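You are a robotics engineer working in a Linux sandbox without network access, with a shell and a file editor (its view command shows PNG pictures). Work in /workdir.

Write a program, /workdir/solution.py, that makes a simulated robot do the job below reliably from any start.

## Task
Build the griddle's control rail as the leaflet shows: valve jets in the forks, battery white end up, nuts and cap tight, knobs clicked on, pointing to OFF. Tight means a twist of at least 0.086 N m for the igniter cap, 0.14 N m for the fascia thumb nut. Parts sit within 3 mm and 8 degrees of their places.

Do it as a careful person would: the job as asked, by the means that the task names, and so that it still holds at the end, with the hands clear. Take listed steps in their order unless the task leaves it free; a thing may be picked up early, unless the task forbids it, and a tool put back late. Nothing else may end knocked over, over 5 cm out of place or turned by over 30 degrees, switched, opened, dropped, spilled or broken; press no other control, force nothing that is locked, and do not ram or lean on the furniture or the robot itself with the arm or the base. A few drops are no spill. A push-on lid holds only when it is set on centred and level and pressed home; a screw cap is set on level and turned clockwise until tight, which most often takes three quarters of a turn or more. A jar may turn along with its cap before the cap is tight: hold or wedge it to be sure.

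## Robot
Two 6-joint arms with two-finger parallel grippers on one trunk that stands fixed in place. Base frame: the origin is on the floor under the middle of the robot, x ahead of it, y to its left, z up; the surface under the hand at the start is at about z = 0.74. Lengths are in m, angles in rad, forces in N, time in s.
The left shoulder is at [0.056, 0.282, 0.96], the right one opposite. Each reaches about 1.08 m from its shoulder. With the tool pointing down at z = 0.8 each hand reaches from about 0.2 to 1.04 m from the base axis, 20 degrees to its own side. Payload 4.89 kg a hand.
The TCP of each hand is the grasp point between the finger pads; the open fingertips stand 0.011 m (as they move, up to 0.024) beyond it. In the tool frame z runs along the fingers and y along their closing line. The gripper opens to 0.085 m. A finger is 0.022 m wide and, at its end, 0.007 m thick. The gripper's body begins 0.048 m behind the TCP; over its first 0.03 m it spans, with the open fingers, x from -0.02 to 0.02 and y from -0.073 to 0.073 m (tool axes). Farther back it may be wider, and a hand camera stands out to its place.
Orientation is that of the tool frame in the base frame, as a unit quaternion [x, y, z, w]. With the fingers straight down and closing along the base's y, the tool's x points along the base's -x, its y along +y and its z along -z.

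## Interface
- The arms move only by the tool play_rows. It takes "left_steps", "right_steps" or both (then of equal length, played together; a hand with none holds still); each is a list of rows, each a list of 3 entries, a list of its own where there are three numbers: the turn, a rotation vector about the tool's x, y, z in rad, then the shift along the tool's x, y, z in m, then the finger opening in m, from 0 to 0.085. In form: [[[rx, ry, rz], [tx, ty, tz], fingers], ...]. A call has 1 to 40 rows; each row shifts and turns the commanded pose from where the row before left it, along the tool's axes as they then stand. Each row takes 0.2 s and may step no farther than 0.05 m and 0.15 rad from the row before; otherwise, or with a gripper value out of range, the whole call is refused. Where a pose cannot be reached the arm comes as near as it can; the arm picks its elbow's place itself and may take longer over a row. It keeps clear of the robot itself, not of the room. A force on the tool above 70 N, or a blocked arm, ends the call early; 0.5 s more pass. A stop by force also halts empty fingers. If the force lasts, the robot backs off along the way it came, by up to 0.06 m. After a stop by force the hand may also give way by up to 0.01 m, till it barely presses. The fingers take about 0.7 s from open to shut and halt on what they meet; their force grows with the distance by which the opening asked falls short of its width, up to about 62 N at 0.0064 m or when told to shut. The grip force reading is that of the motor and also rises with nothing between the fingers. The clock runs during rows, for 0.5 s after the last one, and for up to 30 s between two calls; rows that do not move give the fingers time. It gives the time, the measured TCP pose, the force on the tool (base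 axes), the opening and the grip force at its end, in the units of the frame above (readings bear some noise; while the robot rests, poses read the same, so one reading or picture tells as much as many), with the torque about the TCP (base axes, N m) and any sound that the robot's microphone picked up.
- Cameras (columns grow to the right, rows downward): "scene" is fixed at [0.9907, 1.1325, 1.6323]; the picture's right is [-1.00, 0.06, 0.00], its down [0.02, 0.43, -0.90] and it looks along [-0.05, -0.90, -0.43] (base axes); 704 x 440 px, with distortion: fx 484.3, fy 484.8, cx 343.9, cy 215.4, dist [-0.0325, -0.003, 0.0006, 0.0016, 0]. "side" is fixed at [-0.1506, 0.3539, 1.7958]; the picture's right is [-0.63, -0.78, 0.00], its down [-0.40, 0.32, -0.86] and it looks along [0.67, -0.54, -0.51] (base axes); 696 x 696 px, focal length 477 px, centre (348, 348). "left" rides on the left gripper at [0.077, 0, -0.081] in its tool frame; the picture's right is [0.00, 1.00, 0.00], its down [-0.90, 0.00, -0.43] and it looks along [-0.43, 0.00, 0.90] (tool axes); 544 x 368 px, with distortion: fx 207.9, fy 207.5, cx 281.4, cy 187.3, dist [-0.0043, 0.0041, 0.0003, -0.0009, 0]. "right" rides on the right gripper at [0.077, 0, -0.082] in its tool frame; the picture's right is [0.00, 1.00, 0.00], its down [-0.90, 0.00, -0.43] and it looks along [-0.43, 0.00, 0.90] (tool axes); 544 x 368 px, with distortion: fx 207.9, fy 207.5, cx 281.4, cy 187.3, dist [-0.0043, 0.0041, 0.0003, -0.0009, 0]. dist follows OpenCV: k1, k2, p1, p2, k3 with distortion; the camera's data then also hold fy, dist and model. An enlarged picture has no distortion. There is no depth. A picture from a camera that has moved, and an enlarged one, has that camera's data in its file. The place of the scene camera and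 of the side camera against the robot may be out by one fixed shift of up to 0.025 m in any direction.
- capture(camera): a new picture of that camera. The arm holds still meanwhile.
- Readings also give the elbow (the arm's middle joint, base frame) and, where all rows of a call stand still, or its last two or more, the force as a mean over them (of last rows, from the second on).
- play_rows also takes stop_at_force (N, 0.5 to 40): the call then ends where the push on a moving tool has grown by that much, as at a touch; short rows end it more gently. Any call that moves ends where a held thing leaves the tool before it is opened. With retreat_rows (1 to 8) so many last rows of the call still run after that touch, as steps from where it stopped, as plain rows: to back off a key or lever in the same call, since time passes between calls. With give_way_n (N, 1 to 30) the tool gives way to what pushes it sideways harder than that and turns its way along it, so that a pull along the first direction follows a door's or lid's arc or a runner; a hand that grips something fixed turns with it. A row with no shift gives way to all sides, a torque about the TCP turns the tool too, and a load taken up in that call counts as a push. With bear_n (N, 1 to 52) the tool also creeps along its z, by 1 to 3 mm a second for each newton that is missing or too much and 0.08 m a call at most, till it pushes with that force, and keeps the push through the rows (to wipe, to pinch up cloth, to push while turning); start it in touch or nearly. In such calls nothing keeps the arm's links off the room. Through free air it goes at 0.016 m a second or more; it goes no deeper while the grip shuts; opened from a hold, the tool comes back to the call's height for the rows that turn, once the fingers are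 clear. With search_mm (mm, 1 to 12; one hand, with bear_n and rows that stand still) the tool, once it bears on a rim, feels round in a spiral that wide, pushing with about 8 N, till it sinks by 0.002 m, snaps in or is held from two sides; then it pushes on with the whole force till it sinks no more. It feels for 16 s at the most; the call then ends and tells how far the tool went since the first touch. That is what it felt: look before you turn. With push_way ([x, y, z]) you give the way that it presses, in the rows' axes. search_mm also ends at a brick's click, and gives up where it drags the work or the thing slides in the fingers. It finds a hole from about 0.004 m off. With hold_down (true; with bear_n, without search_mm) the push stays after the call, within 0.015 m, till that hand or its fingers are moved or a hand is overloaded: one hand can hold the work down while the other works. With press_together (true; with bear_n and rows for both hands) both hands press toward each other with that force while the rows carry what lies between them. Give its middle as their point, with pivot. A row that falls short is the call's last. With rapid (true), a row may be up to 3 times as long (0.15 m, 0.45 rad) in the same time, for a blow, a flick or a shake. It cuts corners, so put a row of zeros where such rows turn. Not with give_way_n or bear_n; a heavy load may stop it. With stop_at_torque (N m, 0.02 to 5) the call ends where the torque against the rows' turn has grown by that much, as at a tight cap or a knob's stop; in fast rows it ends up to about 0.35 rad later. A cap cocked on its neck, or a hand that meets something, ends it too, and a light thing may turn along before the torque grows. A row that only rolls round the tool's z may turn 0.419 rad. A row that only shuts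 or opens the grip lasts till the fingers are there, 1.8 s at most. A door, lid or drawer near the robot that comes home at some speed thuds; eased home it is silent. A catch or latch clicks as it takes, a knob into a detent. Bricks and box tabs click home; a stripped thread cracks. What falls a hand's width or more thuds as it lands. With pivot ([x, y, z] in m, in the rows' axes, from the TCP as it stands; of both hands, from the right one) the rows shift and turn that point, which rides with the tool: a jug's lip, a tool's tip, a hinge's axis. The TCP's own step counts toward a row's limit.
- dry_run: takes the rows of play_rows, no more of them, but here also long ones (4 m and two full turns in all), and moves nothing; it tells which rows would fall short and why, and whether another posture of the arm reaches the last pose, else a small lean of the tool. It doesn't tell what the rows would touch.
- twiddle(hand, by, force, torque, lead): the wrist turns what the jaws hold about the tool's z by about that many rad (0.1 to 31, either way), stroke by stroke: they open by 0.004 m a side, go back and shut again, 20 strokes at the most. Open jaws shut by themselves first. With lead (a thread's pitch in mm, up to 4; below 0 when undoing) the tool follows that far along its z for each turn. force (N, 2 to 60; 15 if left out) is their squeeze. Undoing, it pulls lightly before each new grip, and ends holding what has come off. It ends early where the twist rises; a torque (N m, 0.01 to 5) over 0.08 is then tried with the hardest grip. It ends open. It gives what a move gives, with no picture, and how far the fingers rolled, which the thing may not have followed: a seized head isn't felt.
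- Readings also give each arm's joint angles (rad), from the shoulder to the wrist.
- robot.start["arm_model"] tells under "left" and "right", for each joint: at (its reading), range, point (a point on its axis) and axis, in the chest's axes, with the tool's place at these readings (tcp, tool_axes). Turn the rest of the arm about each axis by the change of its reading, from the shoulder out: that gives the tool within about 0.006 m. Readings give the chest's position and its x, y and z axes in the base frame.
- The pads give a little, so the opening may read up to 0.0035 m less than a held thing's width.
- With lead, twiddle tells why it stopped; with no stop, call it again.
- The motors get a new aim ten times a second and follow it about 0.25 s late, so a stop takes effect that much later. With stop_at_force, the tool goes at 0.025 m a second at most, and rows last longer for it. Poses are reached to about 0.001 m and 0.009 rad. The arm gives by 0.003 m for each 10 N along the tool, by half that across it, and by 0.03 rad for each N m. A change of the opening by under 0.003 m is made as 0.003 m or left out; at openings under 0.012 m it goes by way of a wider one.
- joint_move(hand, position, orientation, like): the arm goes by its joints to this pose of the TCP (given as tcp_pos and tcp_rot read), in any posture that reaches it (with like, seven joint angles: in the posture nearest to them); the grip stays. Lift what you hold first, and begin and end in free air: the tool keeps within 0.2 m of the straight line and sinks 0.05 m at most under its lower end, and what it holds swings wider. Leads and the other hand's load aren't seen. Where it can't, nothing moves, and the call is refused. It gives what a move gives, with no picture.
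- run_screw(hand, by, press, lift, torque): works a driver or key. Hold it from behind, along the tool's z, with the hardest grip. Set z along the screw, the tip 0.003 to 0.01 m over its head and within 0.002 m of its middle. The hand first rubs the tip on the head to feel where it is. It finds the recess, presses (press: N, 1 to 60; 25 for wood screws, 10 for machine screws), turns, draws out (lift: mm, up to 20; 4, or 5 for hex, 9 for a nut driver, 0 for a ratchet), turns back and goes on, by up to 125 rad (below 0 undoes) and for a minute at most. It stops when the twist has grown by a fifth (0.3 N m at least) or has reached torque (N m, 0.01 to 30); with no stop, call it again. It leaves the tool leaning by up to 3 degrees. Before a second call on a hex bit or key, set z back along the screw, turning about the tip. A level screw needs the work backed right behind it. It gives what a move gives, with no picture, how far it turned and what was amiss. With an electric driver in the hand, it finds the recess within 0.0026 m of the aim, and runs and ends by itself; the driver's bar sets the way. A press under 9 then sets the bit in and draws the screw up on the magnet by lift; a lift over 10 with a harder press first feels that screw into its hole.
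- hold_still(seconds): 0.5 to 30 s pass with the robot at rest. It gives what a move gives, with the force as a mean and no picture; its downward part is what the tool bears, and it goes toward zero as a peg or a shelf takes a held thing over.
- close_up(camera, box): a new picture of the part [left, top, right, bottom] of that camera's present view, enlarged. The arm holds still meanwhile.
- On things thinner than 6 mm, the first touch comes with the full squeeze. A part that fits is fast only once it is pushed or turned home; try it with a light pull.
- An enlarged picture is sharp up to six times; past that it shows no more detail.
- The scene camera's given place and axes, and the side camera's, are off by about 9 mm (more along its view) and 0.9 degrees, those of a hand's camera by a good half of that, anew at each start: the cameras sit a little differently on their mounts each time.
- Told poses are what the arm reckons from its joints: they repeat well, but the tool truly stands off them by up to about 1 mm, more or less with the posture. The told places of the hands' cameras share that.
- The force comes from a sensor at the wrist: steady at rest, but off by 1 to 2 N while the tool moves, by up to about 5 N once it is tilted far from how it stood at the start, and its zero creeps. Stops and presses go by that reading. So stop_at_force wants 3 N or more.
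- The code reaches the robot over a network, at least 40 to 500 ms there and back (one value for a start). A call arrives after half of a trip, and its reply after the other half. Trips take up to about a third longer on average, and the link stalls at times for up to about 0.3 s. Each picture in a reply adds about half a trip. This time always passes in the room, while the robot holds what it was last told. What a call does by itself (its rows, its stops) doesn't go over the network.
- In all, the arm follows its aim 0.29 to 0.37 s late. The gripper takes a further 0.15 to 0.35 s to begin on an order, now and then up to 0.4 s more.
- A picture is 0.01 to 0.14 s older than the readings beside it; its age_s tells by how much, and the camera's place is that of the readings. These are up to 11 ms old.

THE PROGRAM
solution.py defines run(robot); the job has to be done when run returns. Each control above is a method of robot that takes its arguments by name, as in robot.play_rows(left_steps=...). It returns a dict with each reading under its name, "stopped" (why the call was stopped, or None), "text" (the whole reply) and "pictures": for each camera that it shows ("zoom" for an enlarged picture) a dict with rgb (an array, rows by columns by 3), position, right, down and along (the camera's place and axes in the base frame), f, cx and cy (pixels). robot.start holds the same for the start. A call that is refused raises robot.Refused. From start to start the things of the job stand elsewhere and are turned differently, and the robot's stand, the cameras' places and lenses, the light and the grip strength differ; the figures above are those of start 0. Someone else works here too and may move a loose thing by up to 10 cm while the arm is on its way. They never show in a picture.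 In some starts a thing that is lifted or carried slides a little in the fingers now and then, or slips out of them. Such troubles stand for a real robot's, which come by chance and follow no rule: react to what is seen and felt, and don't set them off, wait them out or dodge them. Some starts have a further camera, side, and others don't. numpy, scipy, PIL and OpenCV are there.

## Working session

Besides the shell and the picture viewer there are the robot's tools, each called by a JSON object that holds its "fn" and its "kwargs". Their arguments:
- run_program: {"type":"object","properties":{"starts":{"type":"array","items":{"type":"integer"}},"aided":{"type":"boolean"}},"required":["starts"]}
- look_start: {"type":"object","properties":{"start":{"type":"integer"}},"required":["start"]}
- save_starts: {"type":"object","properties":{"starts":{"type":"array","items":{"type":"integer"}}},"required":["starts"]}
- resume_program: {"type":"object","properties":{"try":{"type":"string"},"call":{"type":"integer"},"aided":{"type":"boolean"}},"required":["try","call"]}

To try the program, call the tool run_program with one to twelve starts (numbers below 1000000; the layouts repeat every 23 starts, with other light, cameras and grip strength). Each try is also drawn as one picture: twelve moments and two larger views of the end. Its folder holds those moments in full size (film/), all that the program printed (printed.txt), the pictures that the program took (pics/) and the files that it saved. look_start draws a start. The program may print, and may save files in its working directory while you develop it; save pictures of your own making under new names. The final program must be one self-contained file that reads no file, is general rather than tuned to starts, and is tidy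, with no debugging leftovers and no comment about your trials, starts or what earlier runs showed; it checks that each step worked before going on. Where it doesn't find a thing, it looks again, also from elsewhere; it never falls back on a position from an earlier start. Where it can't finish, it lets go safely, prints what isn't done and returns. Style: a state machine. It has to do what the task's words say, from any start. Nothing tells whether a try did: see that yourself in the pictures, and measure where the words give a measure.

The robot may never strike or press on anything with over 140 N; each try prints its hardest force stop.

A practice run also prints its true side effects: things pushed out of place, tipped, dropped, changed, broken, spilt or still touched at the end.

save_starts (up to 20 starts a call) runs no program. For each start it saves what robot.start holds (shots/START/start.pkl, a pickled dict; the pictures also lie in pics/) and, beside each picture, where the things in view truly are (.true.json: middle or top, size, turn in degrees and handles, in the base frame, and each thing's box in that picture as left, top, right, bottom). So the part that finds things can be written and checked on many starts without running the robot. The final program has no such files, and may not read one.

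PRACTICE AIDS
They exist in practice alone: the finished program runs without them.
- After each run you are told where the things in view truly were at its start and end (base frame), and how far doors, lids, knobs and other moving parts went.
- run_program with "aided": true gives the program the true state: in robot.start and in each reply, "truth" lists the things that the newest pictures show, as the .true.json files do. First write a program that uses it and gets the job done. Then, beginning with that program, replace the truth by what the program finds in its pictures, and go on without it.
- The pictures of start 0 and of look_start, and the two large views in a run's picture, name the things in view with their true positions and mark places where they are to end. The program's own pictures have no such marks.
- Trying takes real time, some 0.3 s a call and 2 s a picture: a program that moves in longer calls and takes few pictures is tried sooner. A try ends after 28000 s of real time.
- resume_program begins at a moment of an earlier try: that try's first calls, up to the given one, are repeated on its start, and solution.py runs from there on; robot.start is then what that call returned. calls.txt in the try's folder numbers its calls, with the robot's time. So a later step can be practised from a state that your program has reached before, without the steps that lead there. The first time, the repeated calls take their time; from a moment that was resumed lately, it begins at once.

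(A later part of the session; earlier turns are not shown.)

```bash
cd /workdir; cp dev/final_041.py solution.py; wc -l solution.py dev/src/*; cat dev/src/77_haul.py
```

```text
  2867 solution.py
    97 dev/src/00_head.py
   104 dev/src/10_kin.py
    38 dev/src/15_materials.py
   183 dev/src/20_shapes.py
   153 dev/src/25_parts.py
   101 dev/src/30_camera.py
   152 dev/src/40_fit.py
   160 dev/src/45_rail.py
   108 dev/src/48_bench.py
   346 dev/src/50_search.py
   181 dev/src/55_grips.py
   160 dev/src/60_arm.py
   179 dev/src/65_crew.py
   206 dev/src/70_plan.py
   156 dev/src/75_handle.py
   146 dev/src/77_haul.py
   229 dev/src/80_assemble.py
   202 dev/src/90_job.py
  5768 total


# --------------------------------------------------------------------------
# Where one hand cannot reach the fascia's middle, both hands bring it nearer: their shut fingers
# lean forward and press on its ends
# --------------------------------------------------------------------------

HAUL_LIFT, HAUL_GAP, HAUL_GIVE, HAUL_PRESS = 6 * MM, 6 * MM, 12 * MM, 18
SHUT_FINGERS = block("black", (-11, 11), (-7.4, 7.4), (-6, fingertip(0) / MM)).corners


@dataclass
class Haul:
    """Each hand's pose in the fascia's frame, and the fascia's pose at the end."""
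    part: Part
    holds: list
    target: np.ndarray


def inner_face(hold):
    """The corners of the shut fingertips that face the fascia, from the level of its underside."""
    corners = carry(hold, SHUT_FINGERS) - FASCIA_UNDERSIDE * Z
    return corners[np.argsort(np.sign(hold[1, 3]) * corners[:, 1])[:4]]


def at_end(hold, frame, bench):
    """A pose in the fascia's frame, shifted till the shut fingertips meet its end just off the ground."""
    for _ in range(3):
        corners = carry(frame @ hold, SHUT_FINGERS)
        hold = shifted(hold, (1.2 * MM - np.min(corners[:, 2] - bench.ground(corners, 3 * MM))) * Z)
        inner = inner_face(hold)
        cut = np.array([inner[inner[:, 2].argmin()]]
                       + [a + (b - a) * a[2] / (a[2] - b[2]) for a in inner for b in inner if a[2] < 0 < b[2]])
        middle = (cut[:, 0].min() + cut[:, 0].max()) / 2
        hold = shifted(hold, (0.05 * frame[2, 0] - middle, np.sign(hold[1, 3]) * FASCIA_END - cut[-1, 1], 0))
    return hold


def end_holds(arm, frame, bench):
    """The poses, in the fascia's frame, at which a hand can press on the end on its side; the most upright first."""
    facing = np.sign(frame[1, 1])
    end = facing * arm.side
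    attitudes = sorted(itertools.product(np.arange(0, 1, 0.12), (0.08, 0.16, 0.33), np.arange(4)),
                       key=lambda angles: angles[0] + angles[1] + 0.1 * (angles[2] % 2))
    rotations = (turn(X, -end * outward) @ turn(Y, -facing * forward) @ turn(Z, azimuth * np.pi / 2) @ TOOL_DOWN
                 for forward, outward, azimuth in attitudes)
    holds = (at_end(pose(rotation, (0, end * FASCIA_END, 0.02)), frame, bench) for rotation in rotations)
    return [hold for hold in holds if inner_face(hold)[:, 2].min() < -1.5 * MM]


def beside(tool, frame, distance):
    """A hand's pose moved outward, along the fascia."""
    return shifted(tool, distance * frame[:3, 1] * np.sign((tool - frame)[:3, 3] @ frame[:3, 1]))


def haul_way(start, target):
    """Up, across and down. The fascia keeps whatever lean it has until it is let go."""
    yaw = angle_about(Z, start[:3, 1], target[:3, 1])
    end = pose(turn(Z, yaw) @ start[:3, :3], target[:3, 3])
    end = shifted(end, (target[2, 3] - FASCIA.lowest(end)) * Z)
    level = max(FASCIA.lowest(start), target[2, 3]) + HAUL_LIFT
    return [start] + [shifted(frame, (level - FASCIA.lowest(frame)) * Z) for frame in (start, end)] + [end]


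def plan_haul(planner):
    """The shortest haul to where one hand can take the fascia; failing that, one that goes part of the way."""
    crew, room, start = planner.crew, planner.room, planner.part.frame
    bench = crew.bench

    def is_free(frame):
        return room.off_things(FASCIA, frame, 6 * MM) >= 6 * MM

    def bears(arm, hold, frame, margin):
        return (room.takes_shut(arm, frame @ hold, margin)
                and arm.kinematics.reaches(beside(frame @ hold, frame, -HAUL_GIVE)))

    def comes(arm, hold, frame, margin):
        tool = beside(frame @ hold, frame, HAUL_GAP)
        return room.takes_shut(arm, tool, margin) and room.takes_shut(arm, shifted(tool, 0.05 * Z), margin)

    holds = [[hold for hold in end_holds(arm, start, bench) if not bench.shuns(start @ hold)
              and bears(arm, hold, start, MARGINS[1]) and comes(arm, hold, start, MARGINS[1])] for arm in crew.arms]
    if start[2, 2] < 0.9 or not all(holds):
        return None
    rotation = bench.rail[:3, :3] @ turn(Z, np.pi * (start[1, 1] < 0))
    places = Grid(bench.board, (0.087, 0.145), (-0.3, 0.3), 0.01).points[:, ::2].reshape(-1, 3)
    targets = [pose(rotation, place) for place in places if is_free(pose(rotation, place))]
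    ready = [target for target in sorted(targets, key=lambda target: gap(target, start))
             if all(planner.direct(shifted(target, offset), MARGINS[0]) for offset in (0.004 * X, -0.004 * X))]

    def to_go(frame):
        return min((gap(frame, target) for target in ready), default=0)

    for target in ready + sorted((target for target in targets if 0 < to_go(target) < to_go(start) - 0.015), key=to_go):
        _, lifted, across, end = haul_way(start, target)
        frames = [end] + [blend(lifted, across, share) for share in np.linspace(1, 0, 6)]
        if all(map(is_free, frames[:-1])):
            chosen = [next((hold for hold in choice if comes(arm, hold, end, MARGINS[0])
                            and all(bears(arm, hold, frame, MARGINS[0]) for frame in frames)), None)
                      for arm, choice in zip(crew.arms, holds)]
            if all(hold is not None for hold in chosen):
                return Haul(planner.part, chosen, target)
    return None


def flank(crew, haul):
    """Looks at the fascia's ends and sets a hand down beside each. Returns the holds as they now are."""
    part, bench, views = haul.part, crew.bench, []
    for arm, hold in zip(crew.arms, haul.holds):
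        arm.opening = 0.0
        crew.travel(arm, shifted(beside(part.frame @ hold, part.frame, HAUL_GAP), 0.05 * Z), alone=not views)
        views.append(arm.look(ball(carry(part.frame, hold[:3, 3] * [0, 0.85, 0]), 0.09)))
    refind(part, views, bench)
    part.frame = rested(part.frame, bench)
    holds = [at_end(hold, part.frame, bench) for hold in haul.holds]
    for arm, hold in zip(crew.arms, holds):
        tool = beside(part.frame @ hold, part.frame, HAUL_GAP)
        arm.go(shifted(tool, 0.04 * Z))
        if arm.touch(shifted(tool, 0.002 * Z), 6, step=0.005):
            bench.shunned.append(part.frame @ hold)
            raise Setback("the fingers met something beside the fascia")
        arm.follow([tool])
    return holds


def carry_out(crew, haul):
    """Presses the fascia between both hands, carries it and draws the hands off."""
    part, bench, (left, right) = haul.part, crew.bench, crew.arms
    tools = [part.frame @ hold for hold in flank(crew, haul)]
    way = haul_way(part.frame, haul.target)
    frames = [way[0]] + [frame for start, end in zip(way, way[1:]) for frame in left.line(start, end, 0.005)]
    stretches = [[way[0]] * 7] + [frames[first:first + Arm.MOST_ROWS + 1]
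                                  for first in range(0, len(frames) - 1, Arm.MOST_ROWS)]
    crew.play_both([arm.line(arm.aim, tool, 1) * 2 for arm, tool in zip(crew.arms, tools)])
    bench.loose.remove(part)
    for since, *ahead in stretches:
        crew.play_both([[frame @ inverse(since) @ arm.aim for frame in ahead] for arm in crew.arms],
                       bear_n=HAUL_PRESS, press_together=True)
        trace("span", 1000 * (gap(left.tool, right.tool) - gap(*tools)))  #dev
        if gap(left.tool, right.tool) < gap(*tools) - HAUL_GIVE:
            bench.shunned += tools
            raise Setback("the fascia slipped from between the hands")
    crew.play_both([[beside(arm.aim, way[-1], share * 0.012) for share in (0.3, 0.6, 1, 1)] for arm in crew.arms])
    crew.play_both([[shifted(arm.aim, share * 0.06 * Z) for share in (0.3, 0.6, 1)] for arm in crew.arms])
    part.frame = haul.target
    bench.loose.append(part)
```

```bash
cd /workdir; cat dev/src/75_handle.py
```

```text
# --------------------------------------------------------------------------
# Picking parts up and setting them down
# --------------------------------------------------------------------------

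def refind(part, views, bench):
    """Corrects a loose part's pose by new views. Where they do not show it about as it lay, it is forgotten."""
    shape, frame = part.body
    others = bench.bodies(without=[part])
    freedom = slack(1e-4 if abs(frame[2, 2]) > 0.9999 else 0.03, 0.2, 0.005, 0.0006)
    reaches = (9, 6) * (shape is FASCIA) + (4, 3, 2, 1.3, 0.8, 0.6)
    found = Part(part.kind, respun(shape, fit(shape, frame, views, freedom, reaches, np.eye(3), others), views, others))
    charts = [Chart(view, bench, others) for view in views]
    found.score = verdict(found, charts, bench, others)
    trace("refound", describe(found), 1000 * (found.centre - part.centre))  #dev
    snap("refound", views[0], [found.body])  #dev
    if found.score < FAIR_SCORE:
        bench.loose.remove(part)
        raise Setback(f"the {part.kind.name} is not where it was")
    if shape is NUT and frame[2, 2] > 0.7 and (right := right_end_up(found, charts, bench, others)) is not found:
        part.frame = right.frame
        raise Setback("the nut stands on its head")
    if not part.kind.period:
        found.frame[:3, :3] = swing(frame[:3, 2], found.frame[:3, 2]) @ frame[:3, :3]
    part.frame = found.frame


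def close_on(arm, part, grip, margin):
    """Comes down on a part from just above it and shuts the fingers."""
    tool = part.frame @ grip.tool @ pose(None, -arm.off_centre * Y)
    arm.go(backed(tool, STANDOFF - 0.005))
    if arm.touch(tool, 5, step=0.005):
        arm.go(backed(tool, STANDOFF))
        raise Setback(f"the fingers met something on the way to the {part.kind.name}")
    arm.follow([tool])
    arm.set_fingers(0)
    arm.heard = ""
    trace("shut", grip.width, arm.width)  #dev
    if not grip.width - 4.5 * MM < arm.width < grip.width + 2 * MM:
        arm.set_fingers(opening_for(max(grip.width, arm.width), margin))
        arm.go(backed(tool, STANDOFF))
        raise Setback(f"the fingers did not close well on the {part.kind.name}")
    arm.held = Part(part.kind, inverse(tool) @ part.frame)


def pick_up(crew, move):
    """Looks at the part again from just above it, takes it and lifts it. The grip is shunned unless all that works."""
    arm, part, grip, bench = move.arm, move.part, move.grip, crew.bench
    bench.shunned.append(part.frame @ grip.tool)
    arm.opening = opening_for(grip.width, move.margin)
    crew.travel(arm, backed(part.frame @ grip.tool, STANDOFF))
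    refind(part, [arm.look(part.kind.shape.surround(part.frame, 0.02))], bench)
    bench.loose.remove(part)
    close_on(arm, part, grip, move.margin)
    tool = bench.shunned.pop()
    if arm.touch(shifted(arm.aim, 0.03 * Z), 11, step=0.005):
        bench.shunned.append(tool)
        raise Setback(f"the {part.kind.name} is stuck")


def measure_hold(arm, view):
    """Finds how the held part really sits between the fingers, in which it may have slid and turned."""
    held, tool = arm.held, view.tool
    keep("hold", view=view, kind=held.kind.name, frame=held.frame)  #dev
    shape, centre = held.kind.shape, carry(tool, held.centre)
    spin = 0.01 if held.kind.name in ("valve", "fascia") else 0.1
    slides = [-depth * MM * tool[2, :3] for depth in range(0, 16, 3)] + [along * MM * X for along in (-5, -2.5, 2.5)]

    def best_of(turns, asides, give):
        guesses = (tool @ pose(turn(angles), held.centre + slide + aside * Y) @ pose(None, -held.centre) @ held.frame
                   for angles, aside, slide in itertools.product(turns, asides, slides))
        frames = [fit(shape, guess, [view], np.array([*give, spin, 0.003, 0.001, 0.003]), axes=tool[:3, :3])
                  for guess in guesses]
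        return max((Part(held.kind, frame, edge_support(shape, frame, [view])) for frame in frames),
                   key=lambda part: part.score)

    straight = best_of([np.zeros(3)], (0, -1.2 * MM, 1.2 * MM), (0.012, 0.006))
    askew = best_of([0.006 / shape.radius * pitch * Y for pitch in range(-2, 3)] + [0.025 * X, -0.025 * X],
                    [(straight.centre - centre) @ tool[:3, 1]], (0.03, 0.06))
    best = askew if askew.score > straight.score + 0.06 else straight
    if best.score < 0.4:
        raise Setback(f"the {held.kind.name} is not seen between the fingers")
    best.frame = respun(*best.body, [view])
    offset = likeliest_offset(best.centre - centre, unit(best.centre - view.eye), tool[:3, 1], 40e-6 / shape.radius)
    for p in (best,): trace("hold", round(straight.score, 2), round(askew.score, 2), round(edge_support(*best.body, [view]), 2), tw(pose(None, held.centre), pose(tool[:3, :3].T @ p.frame[:3, :3] @ held.frame[:3, :3].T, carry(inverse(tool), p.centre))), (1000 * offset @ tool[:3, :3]).round(2) if p is best else "")  #dev
    arm.held = Part(held.kind, inverse(tool) @ shifted(best.frame, centre + offset - best.centre))
    arm.off_centre = np.clip(arm.off_centre + 0.6 * offset @ tool[:3, 1], -1.5 * MM, 1.5 * MM)
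    trace("off centre", arm.hand, 1000 * arm.off_centre)  #dev


def likeliest_offset(seen, sight, closing, range_doubt):
    """One picture tells little along its line of sight. A small offset is taken as it is, a large one as a slide."""
    slid = abs(seen @ np.cross(sight, closing))
    expected = np.diag(np.array([0.7 * MM, 0.7 * MM, max(0.7 * MM, 2 * (slid - MM))]) ** 2)
    return expected @ np.linalg.solve(expected + range_doubt ** 2 * np.outer(sight, sight), seen)


def check_hold(arm):
    measure_hold(arm, arm.look(arm.held.kind.shape.surround(arm.tool @ arm.held.frame, 0.015)))


def let_go(arm, margin):
    """Opens the fingers and draws them back."""
    arm.held = None
    arm.set_fingers(opening_for(arm.width + MM, margin))
    arm.go(backed(arm.aim, STANDOFF), step=0.025)


def put_down(crew, arm, target):
    """Sets the held part down at a free place. One that is left on its side may roll, so it is looked at anew."""
    planned = target @ inverse(arm.held.frame)
    crew.travel(arm, shifted(planned, 0.03 * Z))
    check_hold(arm)
    tool = aligned(arm, target, any_spin=True)
    arm.go(shifted(tool, 0.025 * Z))
    if arm.touch(shifted(tool, 0.005 * Z), 6, step=0.005):
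        crew.bench.shunned.append(planned)
        arm.go(shifted(tool, 0.03 * Z))
        raise Setback("the spot for setting a part down is not free")
    arm.touch(shifted(tool, -0.005 * Z), 3, step=0.001)
    frame = shifted(tool @ arm.held.frame, (arm.tool - tool)[:3, 3] * [1, 1, 0])
    part = Part(arm.held.kind, righted(arm.held.kind.shape, frame))
    let_go(arm, MARGINS[0])
    if target[2, 2] > 0.999:
        crew.bench.loose.append(part)
    else:
        crew.bench.admit(filter(None, [crew.inspect(Seed(part.centre, [part.kind], 1), arm)]))


def righted(shape, frame):
    """Where a part comes to rest: one that is let go leaning a little falls onto its foot."""
    corners = carry(frame, shape.corners)
    foot = corners[corners[:, 2].argmin()]
    return pose(swing(frame[:3, 2], Z), foot) @ pose(None, -foot) @ frame if frame[2, 2] > 0.7 else frame


def lift(arm):
    if arm.tool[2, 3] < HIGH_LEVEL - 0.06:
        arm.go(arm.raised(arm.aim, arm.aim[2, 3] + 0.05), step=0.01)


def leave(arm):
    """Lowers what the hand holds, if anything, until it rests on what is under it, and lets it go."""
    if arm.held:
        arm.touch(shifted(arm.aim, (TABLE_LEVEL - arm.aim[2, 3]) * Z), 4, step=0.004)
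        let_go(arm, MARGINS[0])


def aligned(arm, target, any_spin=False):
    """The tool pose that has the held part at the target; a round part's own spin is left out."""
    frame = arm.held.frame
    if any_spin or not arm.held.kind.period:
        now = arm.aim @ frame
        target = pose(swing(now[:3, 2], target[:3, 2]) @ now[:3, :3], target[:3, 3])
    return target @ inverse(frame)
```

```bash
cd /workdir; cat dev/src/70_plan.py dev/src/55_grips.py
```

```text
# --------------------------------------------------------------------------
# Planning how a part gets from where it lies to its place
# --------------------------------------------------------------------------

MARGINS = (4 * MM, 2.5 * MM, 1.2 * MM)
STEEPEST = np.radians(62)
HOVER, EASY_REACH = 22 * MM, 0.89


@dataclass
class Move:
    """One pick and one put: to the part's place, or to a spot from which that is easier."""
    arm: Arm
    part: Part
    grip: Grip
    target: np.ndarray
    margin: float
    final: bool


def lean_of(tool):
    return angle_between(tool[:3, 2], -Z)


def strain(arm, tool):
    """How awkward a pose is: leaning, the wrist rolled far, the camera turned away from the robot."""
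    return lean_of(tool) + 0.1 * abs(arm.kinematics.roll(tool)) + 0.1 * tool[0, 0]


class Planner:
    """Plans the next move of one part. With another part given, it only gets out of that one's way."""

    def __init__(self, crew, part, in_way_of=None, ignored=()):
        self.crew, self.part, self.kind, self.in_way_of = crew, part, part.kind, in_way_of
        self.room = Room(crew.bench, without=[part, *ignored])
        self.seats = crew.bench.open_seats(part.kind)

    @functools.cache
    def put(self, arm, seat, grip):
        """The easiest of a seat's equal poses at which the arm can put the part with that grip, or None."""
        targets = [self.seats[seat] @ pose(turn(Z, angle)) for angle in spins(self.kind)]
        targets = [target for target in targets if arm.kinematics.reaches(
            target @ grip.tool, shifted(target @ grip.tool, (self.kind.entry + HOVER) * Z))]
        for target in sorted(targets, key=lambda target: strain(arm, target @ grip.tool)):
            if self.room.admits(arm, shifted(target @ grip.tool, self.kind.drop * Z), grip.width, MARGINS[-1]):
                return target
        return None

    def placers(self):
        """The arms that can put the part in a seat."""
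        return [arm for arm in self.crew.arms if any(self.put(arm, seat, grip) is not None
                for seat in range(len(self.seats)) for grip in fitting_grips(self.kind))]

    def remoteness(self, point):
        return min((np.linalg.norm((point - arm.kinematics.base)[:2]) for arm in self.placers), default=0)

    def direct(self, frame, margin):
        """The move from that pose straight to a seat, or None."""
        side = frame[1, 3]
        takes = {arm: sorted((grip for grip in fitting_grips(self.kind) if lean_of(frame @ grip.tool) < STEEPEST
                              and arm.kinematics.reaches(frame @ grip.tool)),
                             key=lambda grip: strain(arm, frame @ grip.tool) - 100 * grip.bearing)
                 for arm in self.placers}
        admitted = functools.cache(lambda arm, grip: self.room.admits(arm, frame @ grip.tool, grip.width, margin))
        for seat in sorted(range(len(self.seats)), key=lambda seat: -abs(self.seats[seat][1, 3] - side)):
            for arm in sorted(takes, key=lambda arm: -arm.side * (side + self.seats[seat][1, 3])):
                for grip in takes[arm]:
                    if self.put(arm, seat, grip) is not None and admitted(arm, grip):
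                        return Move(arm, self.part, grip, self.put(arm, seat, grip), margin, True)
        return None

    def rest(self, grip, tilt):
        """The pose in which the held part is set down at a tilt, before any turn about the vertical."""
        across = grip.tool[:3, 1]
        side = np.cross(across, Z)
        side *= -1 if side @ grip.tool[:3, 2] > 0 else 1
        up = np.sin(tilt) * side + np.cos(tilt) * Z
        rest = pose(np.array([np.cross(across, up), across, up]) if tilt else None)
        return shifted(rest, -self.kind.shape.lowest(rest) * Z)

    def firm_grips(self, arm, frame, margin, tilt):
        """Grips that the arm can take at that pose, with the rest that each leads to; the best first, one of a sort."""
        grips, tools = all_grips(self.kind)
        ways = tools[:, :3, 2]
        now = np.arccos(np.clip(-ways @ frame[2, :3], -1, 1))
        then = np.arccos(np.clip(np.hypot(ways[:, 0], ways[:, 1]) * np.sin(tilt) - ways[:, 2] * np.cos(tilt), -1, 1))
        askew = np.abs(tools[:, :3, 1] @ frame[2, :3])
        usable = (np.maximum(now, then) < STEEPEST) & (askew < 0.5)
        costs = (np.maximum(now, then) + 0.2 * (now + then) + (askew > 0.3)
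                 - 60 * np.minimum([grip.bearing for grip in grips], 0.012))
        sorts, most_fall = set(), (7 * MM if tilt else 3 * MM) if self.kind.name == "nut" else 0
        for index in np.flatnonzero(usable)[np.argsort(costs[usable], kind="stable")]:
            grip = grips[index]
            sort = tuple(np.round(grip.tool[:3, ::2], 1).ravel())
            if sort not in sorts and self.room.admits(arm, frame @ grip.tool, grip.width, margin):
                rest = self.rest(grip, tilt)
                lacking = 2 * MM - gripper_shape(grip.width).lowest(rest @ grip.tool)
                if lacking < most_fall:
                    sorts.add(sort)
                    yield grip, shifted(rest, max(lacking, 0) * Z)

    def set_downs(self, arm, grip, rest):
        """Poses on free spots at which the held part can be set down, a few to a spot and turned well apart."""
        held = self.part.frame @ grip.tool
        rest = shifted(rest, -carry(rest, self.kind.shape.centre) * [1, 1, 0])
        for spot in self.spots:
            frames = {yaw: pose(turn(Z, yaw), spot) @ rest for yaw in np.arange(0, 6.28, np.pi / 6)}
            costs = {yaw: strain(arm, frame @ grip.tool) + 0.1 * np.linalg.norm(turn_between(held, frame @ grip.tool))
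                     for yaw, frame in frames.items() if arm.kinematics.reaches(frame @ grip.tool)}
            taken = []
            for yaw in sorted(costs, key=costs.get):
                if (all(abs(wrap(yaw - other)) > 1.4 for other in taken)
                        and self.room.holds(self.kind.shape, frames[yaw])
                        and self.room.admits(arm, frames[yaw] @ grip.tool, grip.width, MARGINS[0])):
                    taken.append(yaw)
                    yield frames[yaw]

    def spots(self):
        """Free spots, well apart; first the roomy ones on the board that are in easy reach on the way to a seat."""
        spots, free = self.room.spots()
        radius = self.kind.shape.radius
        usable = (free > 0.4 * radius + 0.012) & (self.in_way_of.distances(spots) > 0.1 if self.in_way_of else True)
        spots, cramped = spots[usable], np.maximum(radius + 0.02 - free[usable], 0)
        costs = (np.linalg.norm(spots - self.part.centre, axis=1)
                 + np.min([np.linalg.norm(spots - seat[:3, 3], axis=1) for seat in self.seats], axis=0)
                 + 25 * cramped + 0.1 * ~self.crew.bench.on_board(spots, -0.035)
                 + [self.remoteness(spot) > EASY_REACH for spot in spots])
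        chosen = []
        for spot in spots[np.argsort(costs)]:
            if all(np.linalg.norm(spot - other) > 0.024 for other in chosen):
                chosen.append(spot)
        return chosen

    def staged(self, margin, tilt, wanted, tries):
        """The move to a spot at which the part, let go at that tilt, comes to rest in a way that is wanted."""
        for arm in sorted(self.crew.arms, key=lambda arm: -arm.side * self.part.centre[1]):
            for grip, rest in itertools.islice(self.firm_grips(arm, self.part.frame, margin, tilt), 4):
                for target in itertools.islice(self.set_downs(arm, grip, rest), tries):
                    if wanted(righted(self.kind.shape, target)):
                        return Move(arm, self.part, grip, target, margin, False)
        return None

    def can_stand_up(self, frame):
        """Whether the part, if it lay at about that pose, could be stood up in one move."""
        return all(any(next(self.firm_grips(arm, shifted(frame, offset), MARGINS[0], tilt), None)
                       for tilt in self.kind.standing for arm in self.crew.arms)
                   for offset in (0.008 * (X + Y), -0.008 * (X + Y)))

    def rescued(self, margin):
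        """The move that takes the part, just as it lies, to a spot with more room round it."""
        shape, frame = self.part.body
        takes = ((arm, grip) for grip in makeshift_grips(self.part) for arm in self.crew.arms
                 if self.room.admits(arm, frame @ grip.tool, grip.width, margin))
        for arm, grip in itertools.islice(takes, 4):
            lowest = min(shape.lowest(frame), gripper_shape(grip.width).lowest(frame @ grip.tool) - 2 * MM)
            for target in itertools.islice(self.set_downs(arm, grip, shifted(frame, -lowest * Z)), 100):
                if gap(target, frame) > 0.04 and self.room.off_things(shape, target, 0.045) >= 0.045:
                    return Move(arm, self.part, grip, target, margin, False)
        return None

    def options(self):
        """Moves, or None where there is no such move, from the best sort to the worst."""
        part = self.part
        if not self.in_way_of:
            yield from (self.direct(part.frame, margin) for margin in MARGINS)
        if self.kind.name == "fascia":
            yield plan_haul(self)
            return
        ways = list(itertools.product(MARGINS, self.kind.standing))
        yield from (self.staged(*way, lambda frame: self.direct(frame, MARGINS[0]), 18) for way in ways)
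        if part.tilt > 0.1 or self.in_way_of:
            yield from (self.staged(*way, lambda frame: True, 1) for way in ways)
        for margin in MARGINS if part.tilt > 1.2 else ():
            yield self.staged(margin, self.kind.lying, self.can_stand_up, 16)
            if part.tilt > 2.4:
                yield self.staged(margin, self.kind.lying, lambda frame: True, 1)
        yield from (self.rescued(margin) for margin in MARGINS)

    def next_move(self):
        return next(filter(None, self.options()), None)


def plan_step(crew, kind):
    """The next move for any loose part of a kind; where all are hemmed in, one that takes a neighbour away."""
    bench = crew.bench
    parts = sorted((part for part in bench.loose if part.kind is kind), key=lambda part: (part.tilt > 0.1, -part.score))
    for part in parts:
        if move := Planner(crew, part).next_move():
            return move
    for part in parts:
        distances = {other: part.distances(other.centre[None])[0] for other in bench.loose
                     if other is not part and other.kind.name != "fascia"}
        near = sorted((other for other in distances if distances[other] < (0.2 if kind.name == "fascia" else 0.08)),
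                      key=distances.get)
        for count, other in enumerate(near, 1):
            if Planner(crew, part, ignored=near[:count]).next_move():
                if move := Planner(crew, other, in_way_of=part).next_move():
                    return move
    bench.shunned.clear()
    bench.loose = [other for other in bench.loose
                   if all(part.distances(other.centre[None])[0] > 0.04 for part in parts)]
    raise Setback(f"there is no way to take a {kind.name}" if parts else f"no loose {kind.name} is known")


# --------------------------------------------------------------------------
# Grips, and the room they need
# --------------------------------------------------------------------------

PAD_HALF_WIDTH, PAD_LENGTH, PALM_DEPTH = 11 * MM, 38 * MM, 66 * MM
STANDOFF, LEAST_BEARING = 65 * MM, 4.5 * MM
KNUCKLE = Shape(Solid(0.068 * sphere_points(40), "other", False), spacing=20)


@dataclass(frozen=True, eq=False)
class Grip:
    """The tool's pose in a part's frame, the width held, and the length over which the pads bear."""
    tool: np.ndarray
    width: float
    bearing: float

    def spun(self, angle):
        return Grip(pose(turn(Z, angle)) @ self.tool, self.width, self.bearing)


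def grip_at(shape, rotation, tips):
    """The grip with the tool so turned and the fingertips on both sides of a point, or None if it would not hold."""
    x, y, z = ((shape.face_points - tips) @ rotation).T
    between = (np.abs(x) < PAD_HALF_WIDTH + MM) & (z < MM)
    if not between.any() or z.min() < -PALM_DEPTH:
        return None
    edges = y[between].min(), y[between].max()
    on_pad = (np.abs(x) < PAD_HALF_WIDTH - 1.5 * MM) & (z < -1.5 * MM) & (z > -PAD_LENGTH)
    facing = shape.face_normals @ rotation[:, 1]
    contacts = [np.column_stack([x, z])[on_pad & (np.abs(y - edge) < 0.35 * MM) & (side * facing > 0.96)]
                for side, edge in zip((-1, 1), edges)]
    if (any(len(contact) < 3 or contact[:, 1].min() > -2.5 * MM for contact in contacts)
            or np.linalg.norm(contacts[0].mean(axis=0) - contacts[1].mean(axis=0)) > 3 * MM):
        return None
    width = edges[1] - edges[0]
    origin = tips + rotation @ [0, np.mean(edges), -fingertip(width)]
    return Grip(pose(rotation, origin), width, min(np.linalg.norm(np.ptp(c, axis=0)) for c in contacts))


def grip_on(shape, azimuth, tilt, height, bite, aside=0.0):
    """The grip across a part's axis whose fingertips reach by bite past the axis at that height, or None."""
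    rotation = turn(Z, azimuth) @ TOOL_DOWN @ turn(Y, tilt)
    return grip_at(shape, rotation, height * Z + rotation @ [-aside, 0, bite])


def spins(kind):
    """The turns about its axis under which a part stays the same."""
    return np.arange(0, 2 * np.pi - 0.01, kind.period or np.pi / 12)


@functools.cache
def fitting_grips(kind):
    """The grips from above with which a part can be put in its place."""
    grips = [grip_on(kind.shape, azimuth, lean, height * MM + PAD_HALF_WIDTH * abs(np.sin(lean)), 0)
             for height, azimuth, lean in itertools.product(kind.fingertips, kind.azimuths, kind.leans)]
    return [grip.spun(angle) for grip in grips for angle in spins(kind)]


@functools.cache
def all_grips(kind):
    """Grips from every side, for turning a part over or bringing it nearer, and their poses as one array."""
    top = kind.shape.corners[:, 2].max()
    grips = []
    for azimuth in np.arange(0, kind.period - 0.01, np.pi / 12) if kind.period else [0.0]:
        for tilt in np.radians(np.arange(-180, 180, 15)):
            scant = top < 15 * MM and abs(tilt) > 2  # a low part that stands on its head leaves little to take
            bites = (0.5, 2, 3.5, 7) if scant else (0.5, 3.5, 7, 12)
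            for height, bite, aside in itertools.product((0.3, 0.5, 0.7), bites, (-5.5, 0, 5.5)):
                grip = grip_on(kind.shape, azimuth, tilt, height * top, bite * MM, aside * MM)
                if grip and grip.bearing > LEAST_BEARING:
                    grips.append(grip)
    grips = fitting_grips(kind) + [grip.spun(angle) for grip in grips for angle in spins(kind)]
    return grips, np.array([grip.tool for grip in grips])


def makeshift_grips(part):
    """Grips on any two opposite faces of a part as it lies, the most upright first."""
    shape, down = part.kind.shape, -part.frame[2, :3]
    walls = np.flatnonzero(np.abs(shape.face_normals @ down) < 0.5)
    for lean, index in itertools.product(np.radians((0, 15, -15, 30, -30, 45, -45)), walls[::len(walls) // 400 + 1]):
        across = shape.face_normals[index]
        along = turn(across, lean) @ unit(down - across * (down @ across))
        grip = grip_at(shape, np.column_stack([np.cross(across, along), across, along]),
                       shape.face_points[index] + 3 * MM * along)
        if grip and grip.bearing > LEAST_BEARING:
            yield grip


class Room:
    """The free space over the bench. The leaflet leans back from just behind the board."""

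    LEAFLET_FOOT, LEAFLET_SLOPE, LEAFLET_HEIGHT = 0.205, 0.45, 0.27

    def __init__(self, bench, without=()):
        self.bench = bench
        self.screens = [(shape, inverse(frame)) for shape, frame in bench.bodies(without) if shape in (RAIL, FASCIA)]
        self.points = np.vstack([carry(frame, np.vstack([shape.face_points, shape.edge_points]))
                                 for shape, frame in bench.bodies(without)])
        self.points = self.points[np.argsort(self.points[:, 2])]

    def above_ground(self, points):
        """The least distance of points from the table, the board and the leaflet."""
        x, y, z = self.bench.local(points).T
        leaflet = np.maximum.reduce([self.LEAFLET_FOOT + self.LEAFLET_SLOPE * (z + BOARD_HEIGHT) - x,
                                     z - self.LEAFLET_HEIGHT, np.abs(y) - 0.32])
        return float(min(np.min(points[:, 2] - self.bench.ground(points, 3.5 * MM)), leaflet.min()))

    def off_things(self, shape, frame, enough):
        """The distance of a shape from the things on the bench, up to what is enough."""
        corners = carry(frame, shape.corners)
        near = self.points[np.searchsorted(self.points[:, 2], corners[:, 2].min() - enough):]
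        near = near[(near[:, 1] > corners[:, 1].min() - enough) & (near[:, 1] < corners[:, 1].max() + enough)]
        local = carry(inverse(frame), near)
        low, high = shape.corners.min(axis=0) - enough, shape.corners.max(axis=0) + enough
        return float(shape.depths(local[np.all((local > low) & (local < high), axis=1)]).min(initial=enough))

    def spares_wrist(self, arm, tool):
        return all(self.above_ground(knuckle[None]) > KNUCKLE.radius
                   and self.off_things(KNUCKLE, pose(None, knuckle), MM) >= MM
                   for knuckle in arm.kinematics.knuckles(tool))

    def clears(self, shape, frame, margin):
        return (self.above_ground(carry(frame, shape.corners)) > margin
                and self.off_things(shape, frame, margin) >= margin)

    def shows(self, arm, tool, point):
        """Whether the rail and the fascia leave the hand's camera a clear view of a point."""
        eye = carry(tool, arm.camera.mount[:3, 3])
        points = ball(point + 0.02 * unit(eye - point), 0.008)
        return all(shape.hides(carry(back, points), carry(back, eye)).mean() < 0.2 for shape, back in self.screens)

    def holds(self, shape, frame):
        """Whether a part can be set down at a pose."""
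        return self.bench.clearance(shape, frame) > -MM and self.off_things(shape, frame, 0.01) >= 0.01

    def admits(self, arm, tool, width, margin):
        """Whether the gripper can come to a pose, see and close on something of that width there, and lift it."""
        shut, opened = gripper_shape(width), gripper_shape(opening_for(width, margin))
        standoff, lifted, tips = backed(tool, STANDOFF), shifted(tool, 0.03 * Z), carry(tool, fingertip(width) * Z)
        way_in = [shifted(standoff, 0.06 * Z), shifted(standoff, 0.03 * Z), standoff, blend(standoff, tool, 0.5)]
        return (not self.bench.shuns(tool)
                and all(self.above_ground(carry(backed(tool, distance * MM), shut.corners)) > 1.2 * MM
                        for distance in (0, 4, 8, 14))
                and self.above_ground(carry(tool, opened.corners[opened.corners[:, 2] < 0])) > 3 * MM + margin
                and arm.kinematics.reaches(tool, standoff, lifted)
                and self.spares_wrist(arm, tool) and self.off_things(opened, tool, margin) >= margin
                and all(self.clears(shut, shifted(tool, height * Z), MM) for height in (0, 0.03, 0.06))
                and all(self.clears(opened, frame, margin) for frame in way_in)
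                and self.shows(arm, standoff, tips) and self.shows(arm, lifted, tips + 0.03 * Z))

    def takes_shut(self, arm, tool, margin):
        """Whether the gripper, shut and empty, keeps clear of the things and off the ground at a pose."""
        shut = gripper_shape(0)
        return (arm.kinematics.reaches(tool) and self.above_ground(carry(tool, shut.corners)) > 0.5 * MM
                and self.above_ground(carry(tool, shut.corners[shut.corners[:, 2] < 0])) > margin
                and self.off_things(shut, tool, margin) >= margin and self.spares_wrist(arm, tool))

    def passes(self, arm, tool, margin):
        """Whether the hand, with what it holds, keeps clear of everything at a pose."""
        return (arm.kinematics.reaches(tool) and self.spares_wrist(arm, tool)
                and all(self.clears(*body, margin) for body in arm.bodies(tool)))

    def spots(self):
        """Places on the table or the board, no farther off than the rail, and how far round each is free and level."""
        bench = self.bench
        points = Grid(bench.board, (-0.2, 0.02), (-0.6, 0.52), 0.0125).points.reshape(-1, 3)
        points = points[bench.on_table(points, -0.055)]
        points[:, 2] = bench.ground(points)
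        level = sum(4 * MM * (bench.on_board(points, -reach) == bench.on_board(points, reach))
                    for reach in np.arange(4, 61, 4) * MM)
        return points, np.minimum(level, cKDTree(self.points[::3, :2]).query(points[:, :2])[0])


def opening_for(width, margin):
    return min(width + 2 * (margin + 1.5 * MM), WIDE_OPEN)


def backed(tool, distance):
    return shifted(tool, -distance * tool[:3, 2])
```

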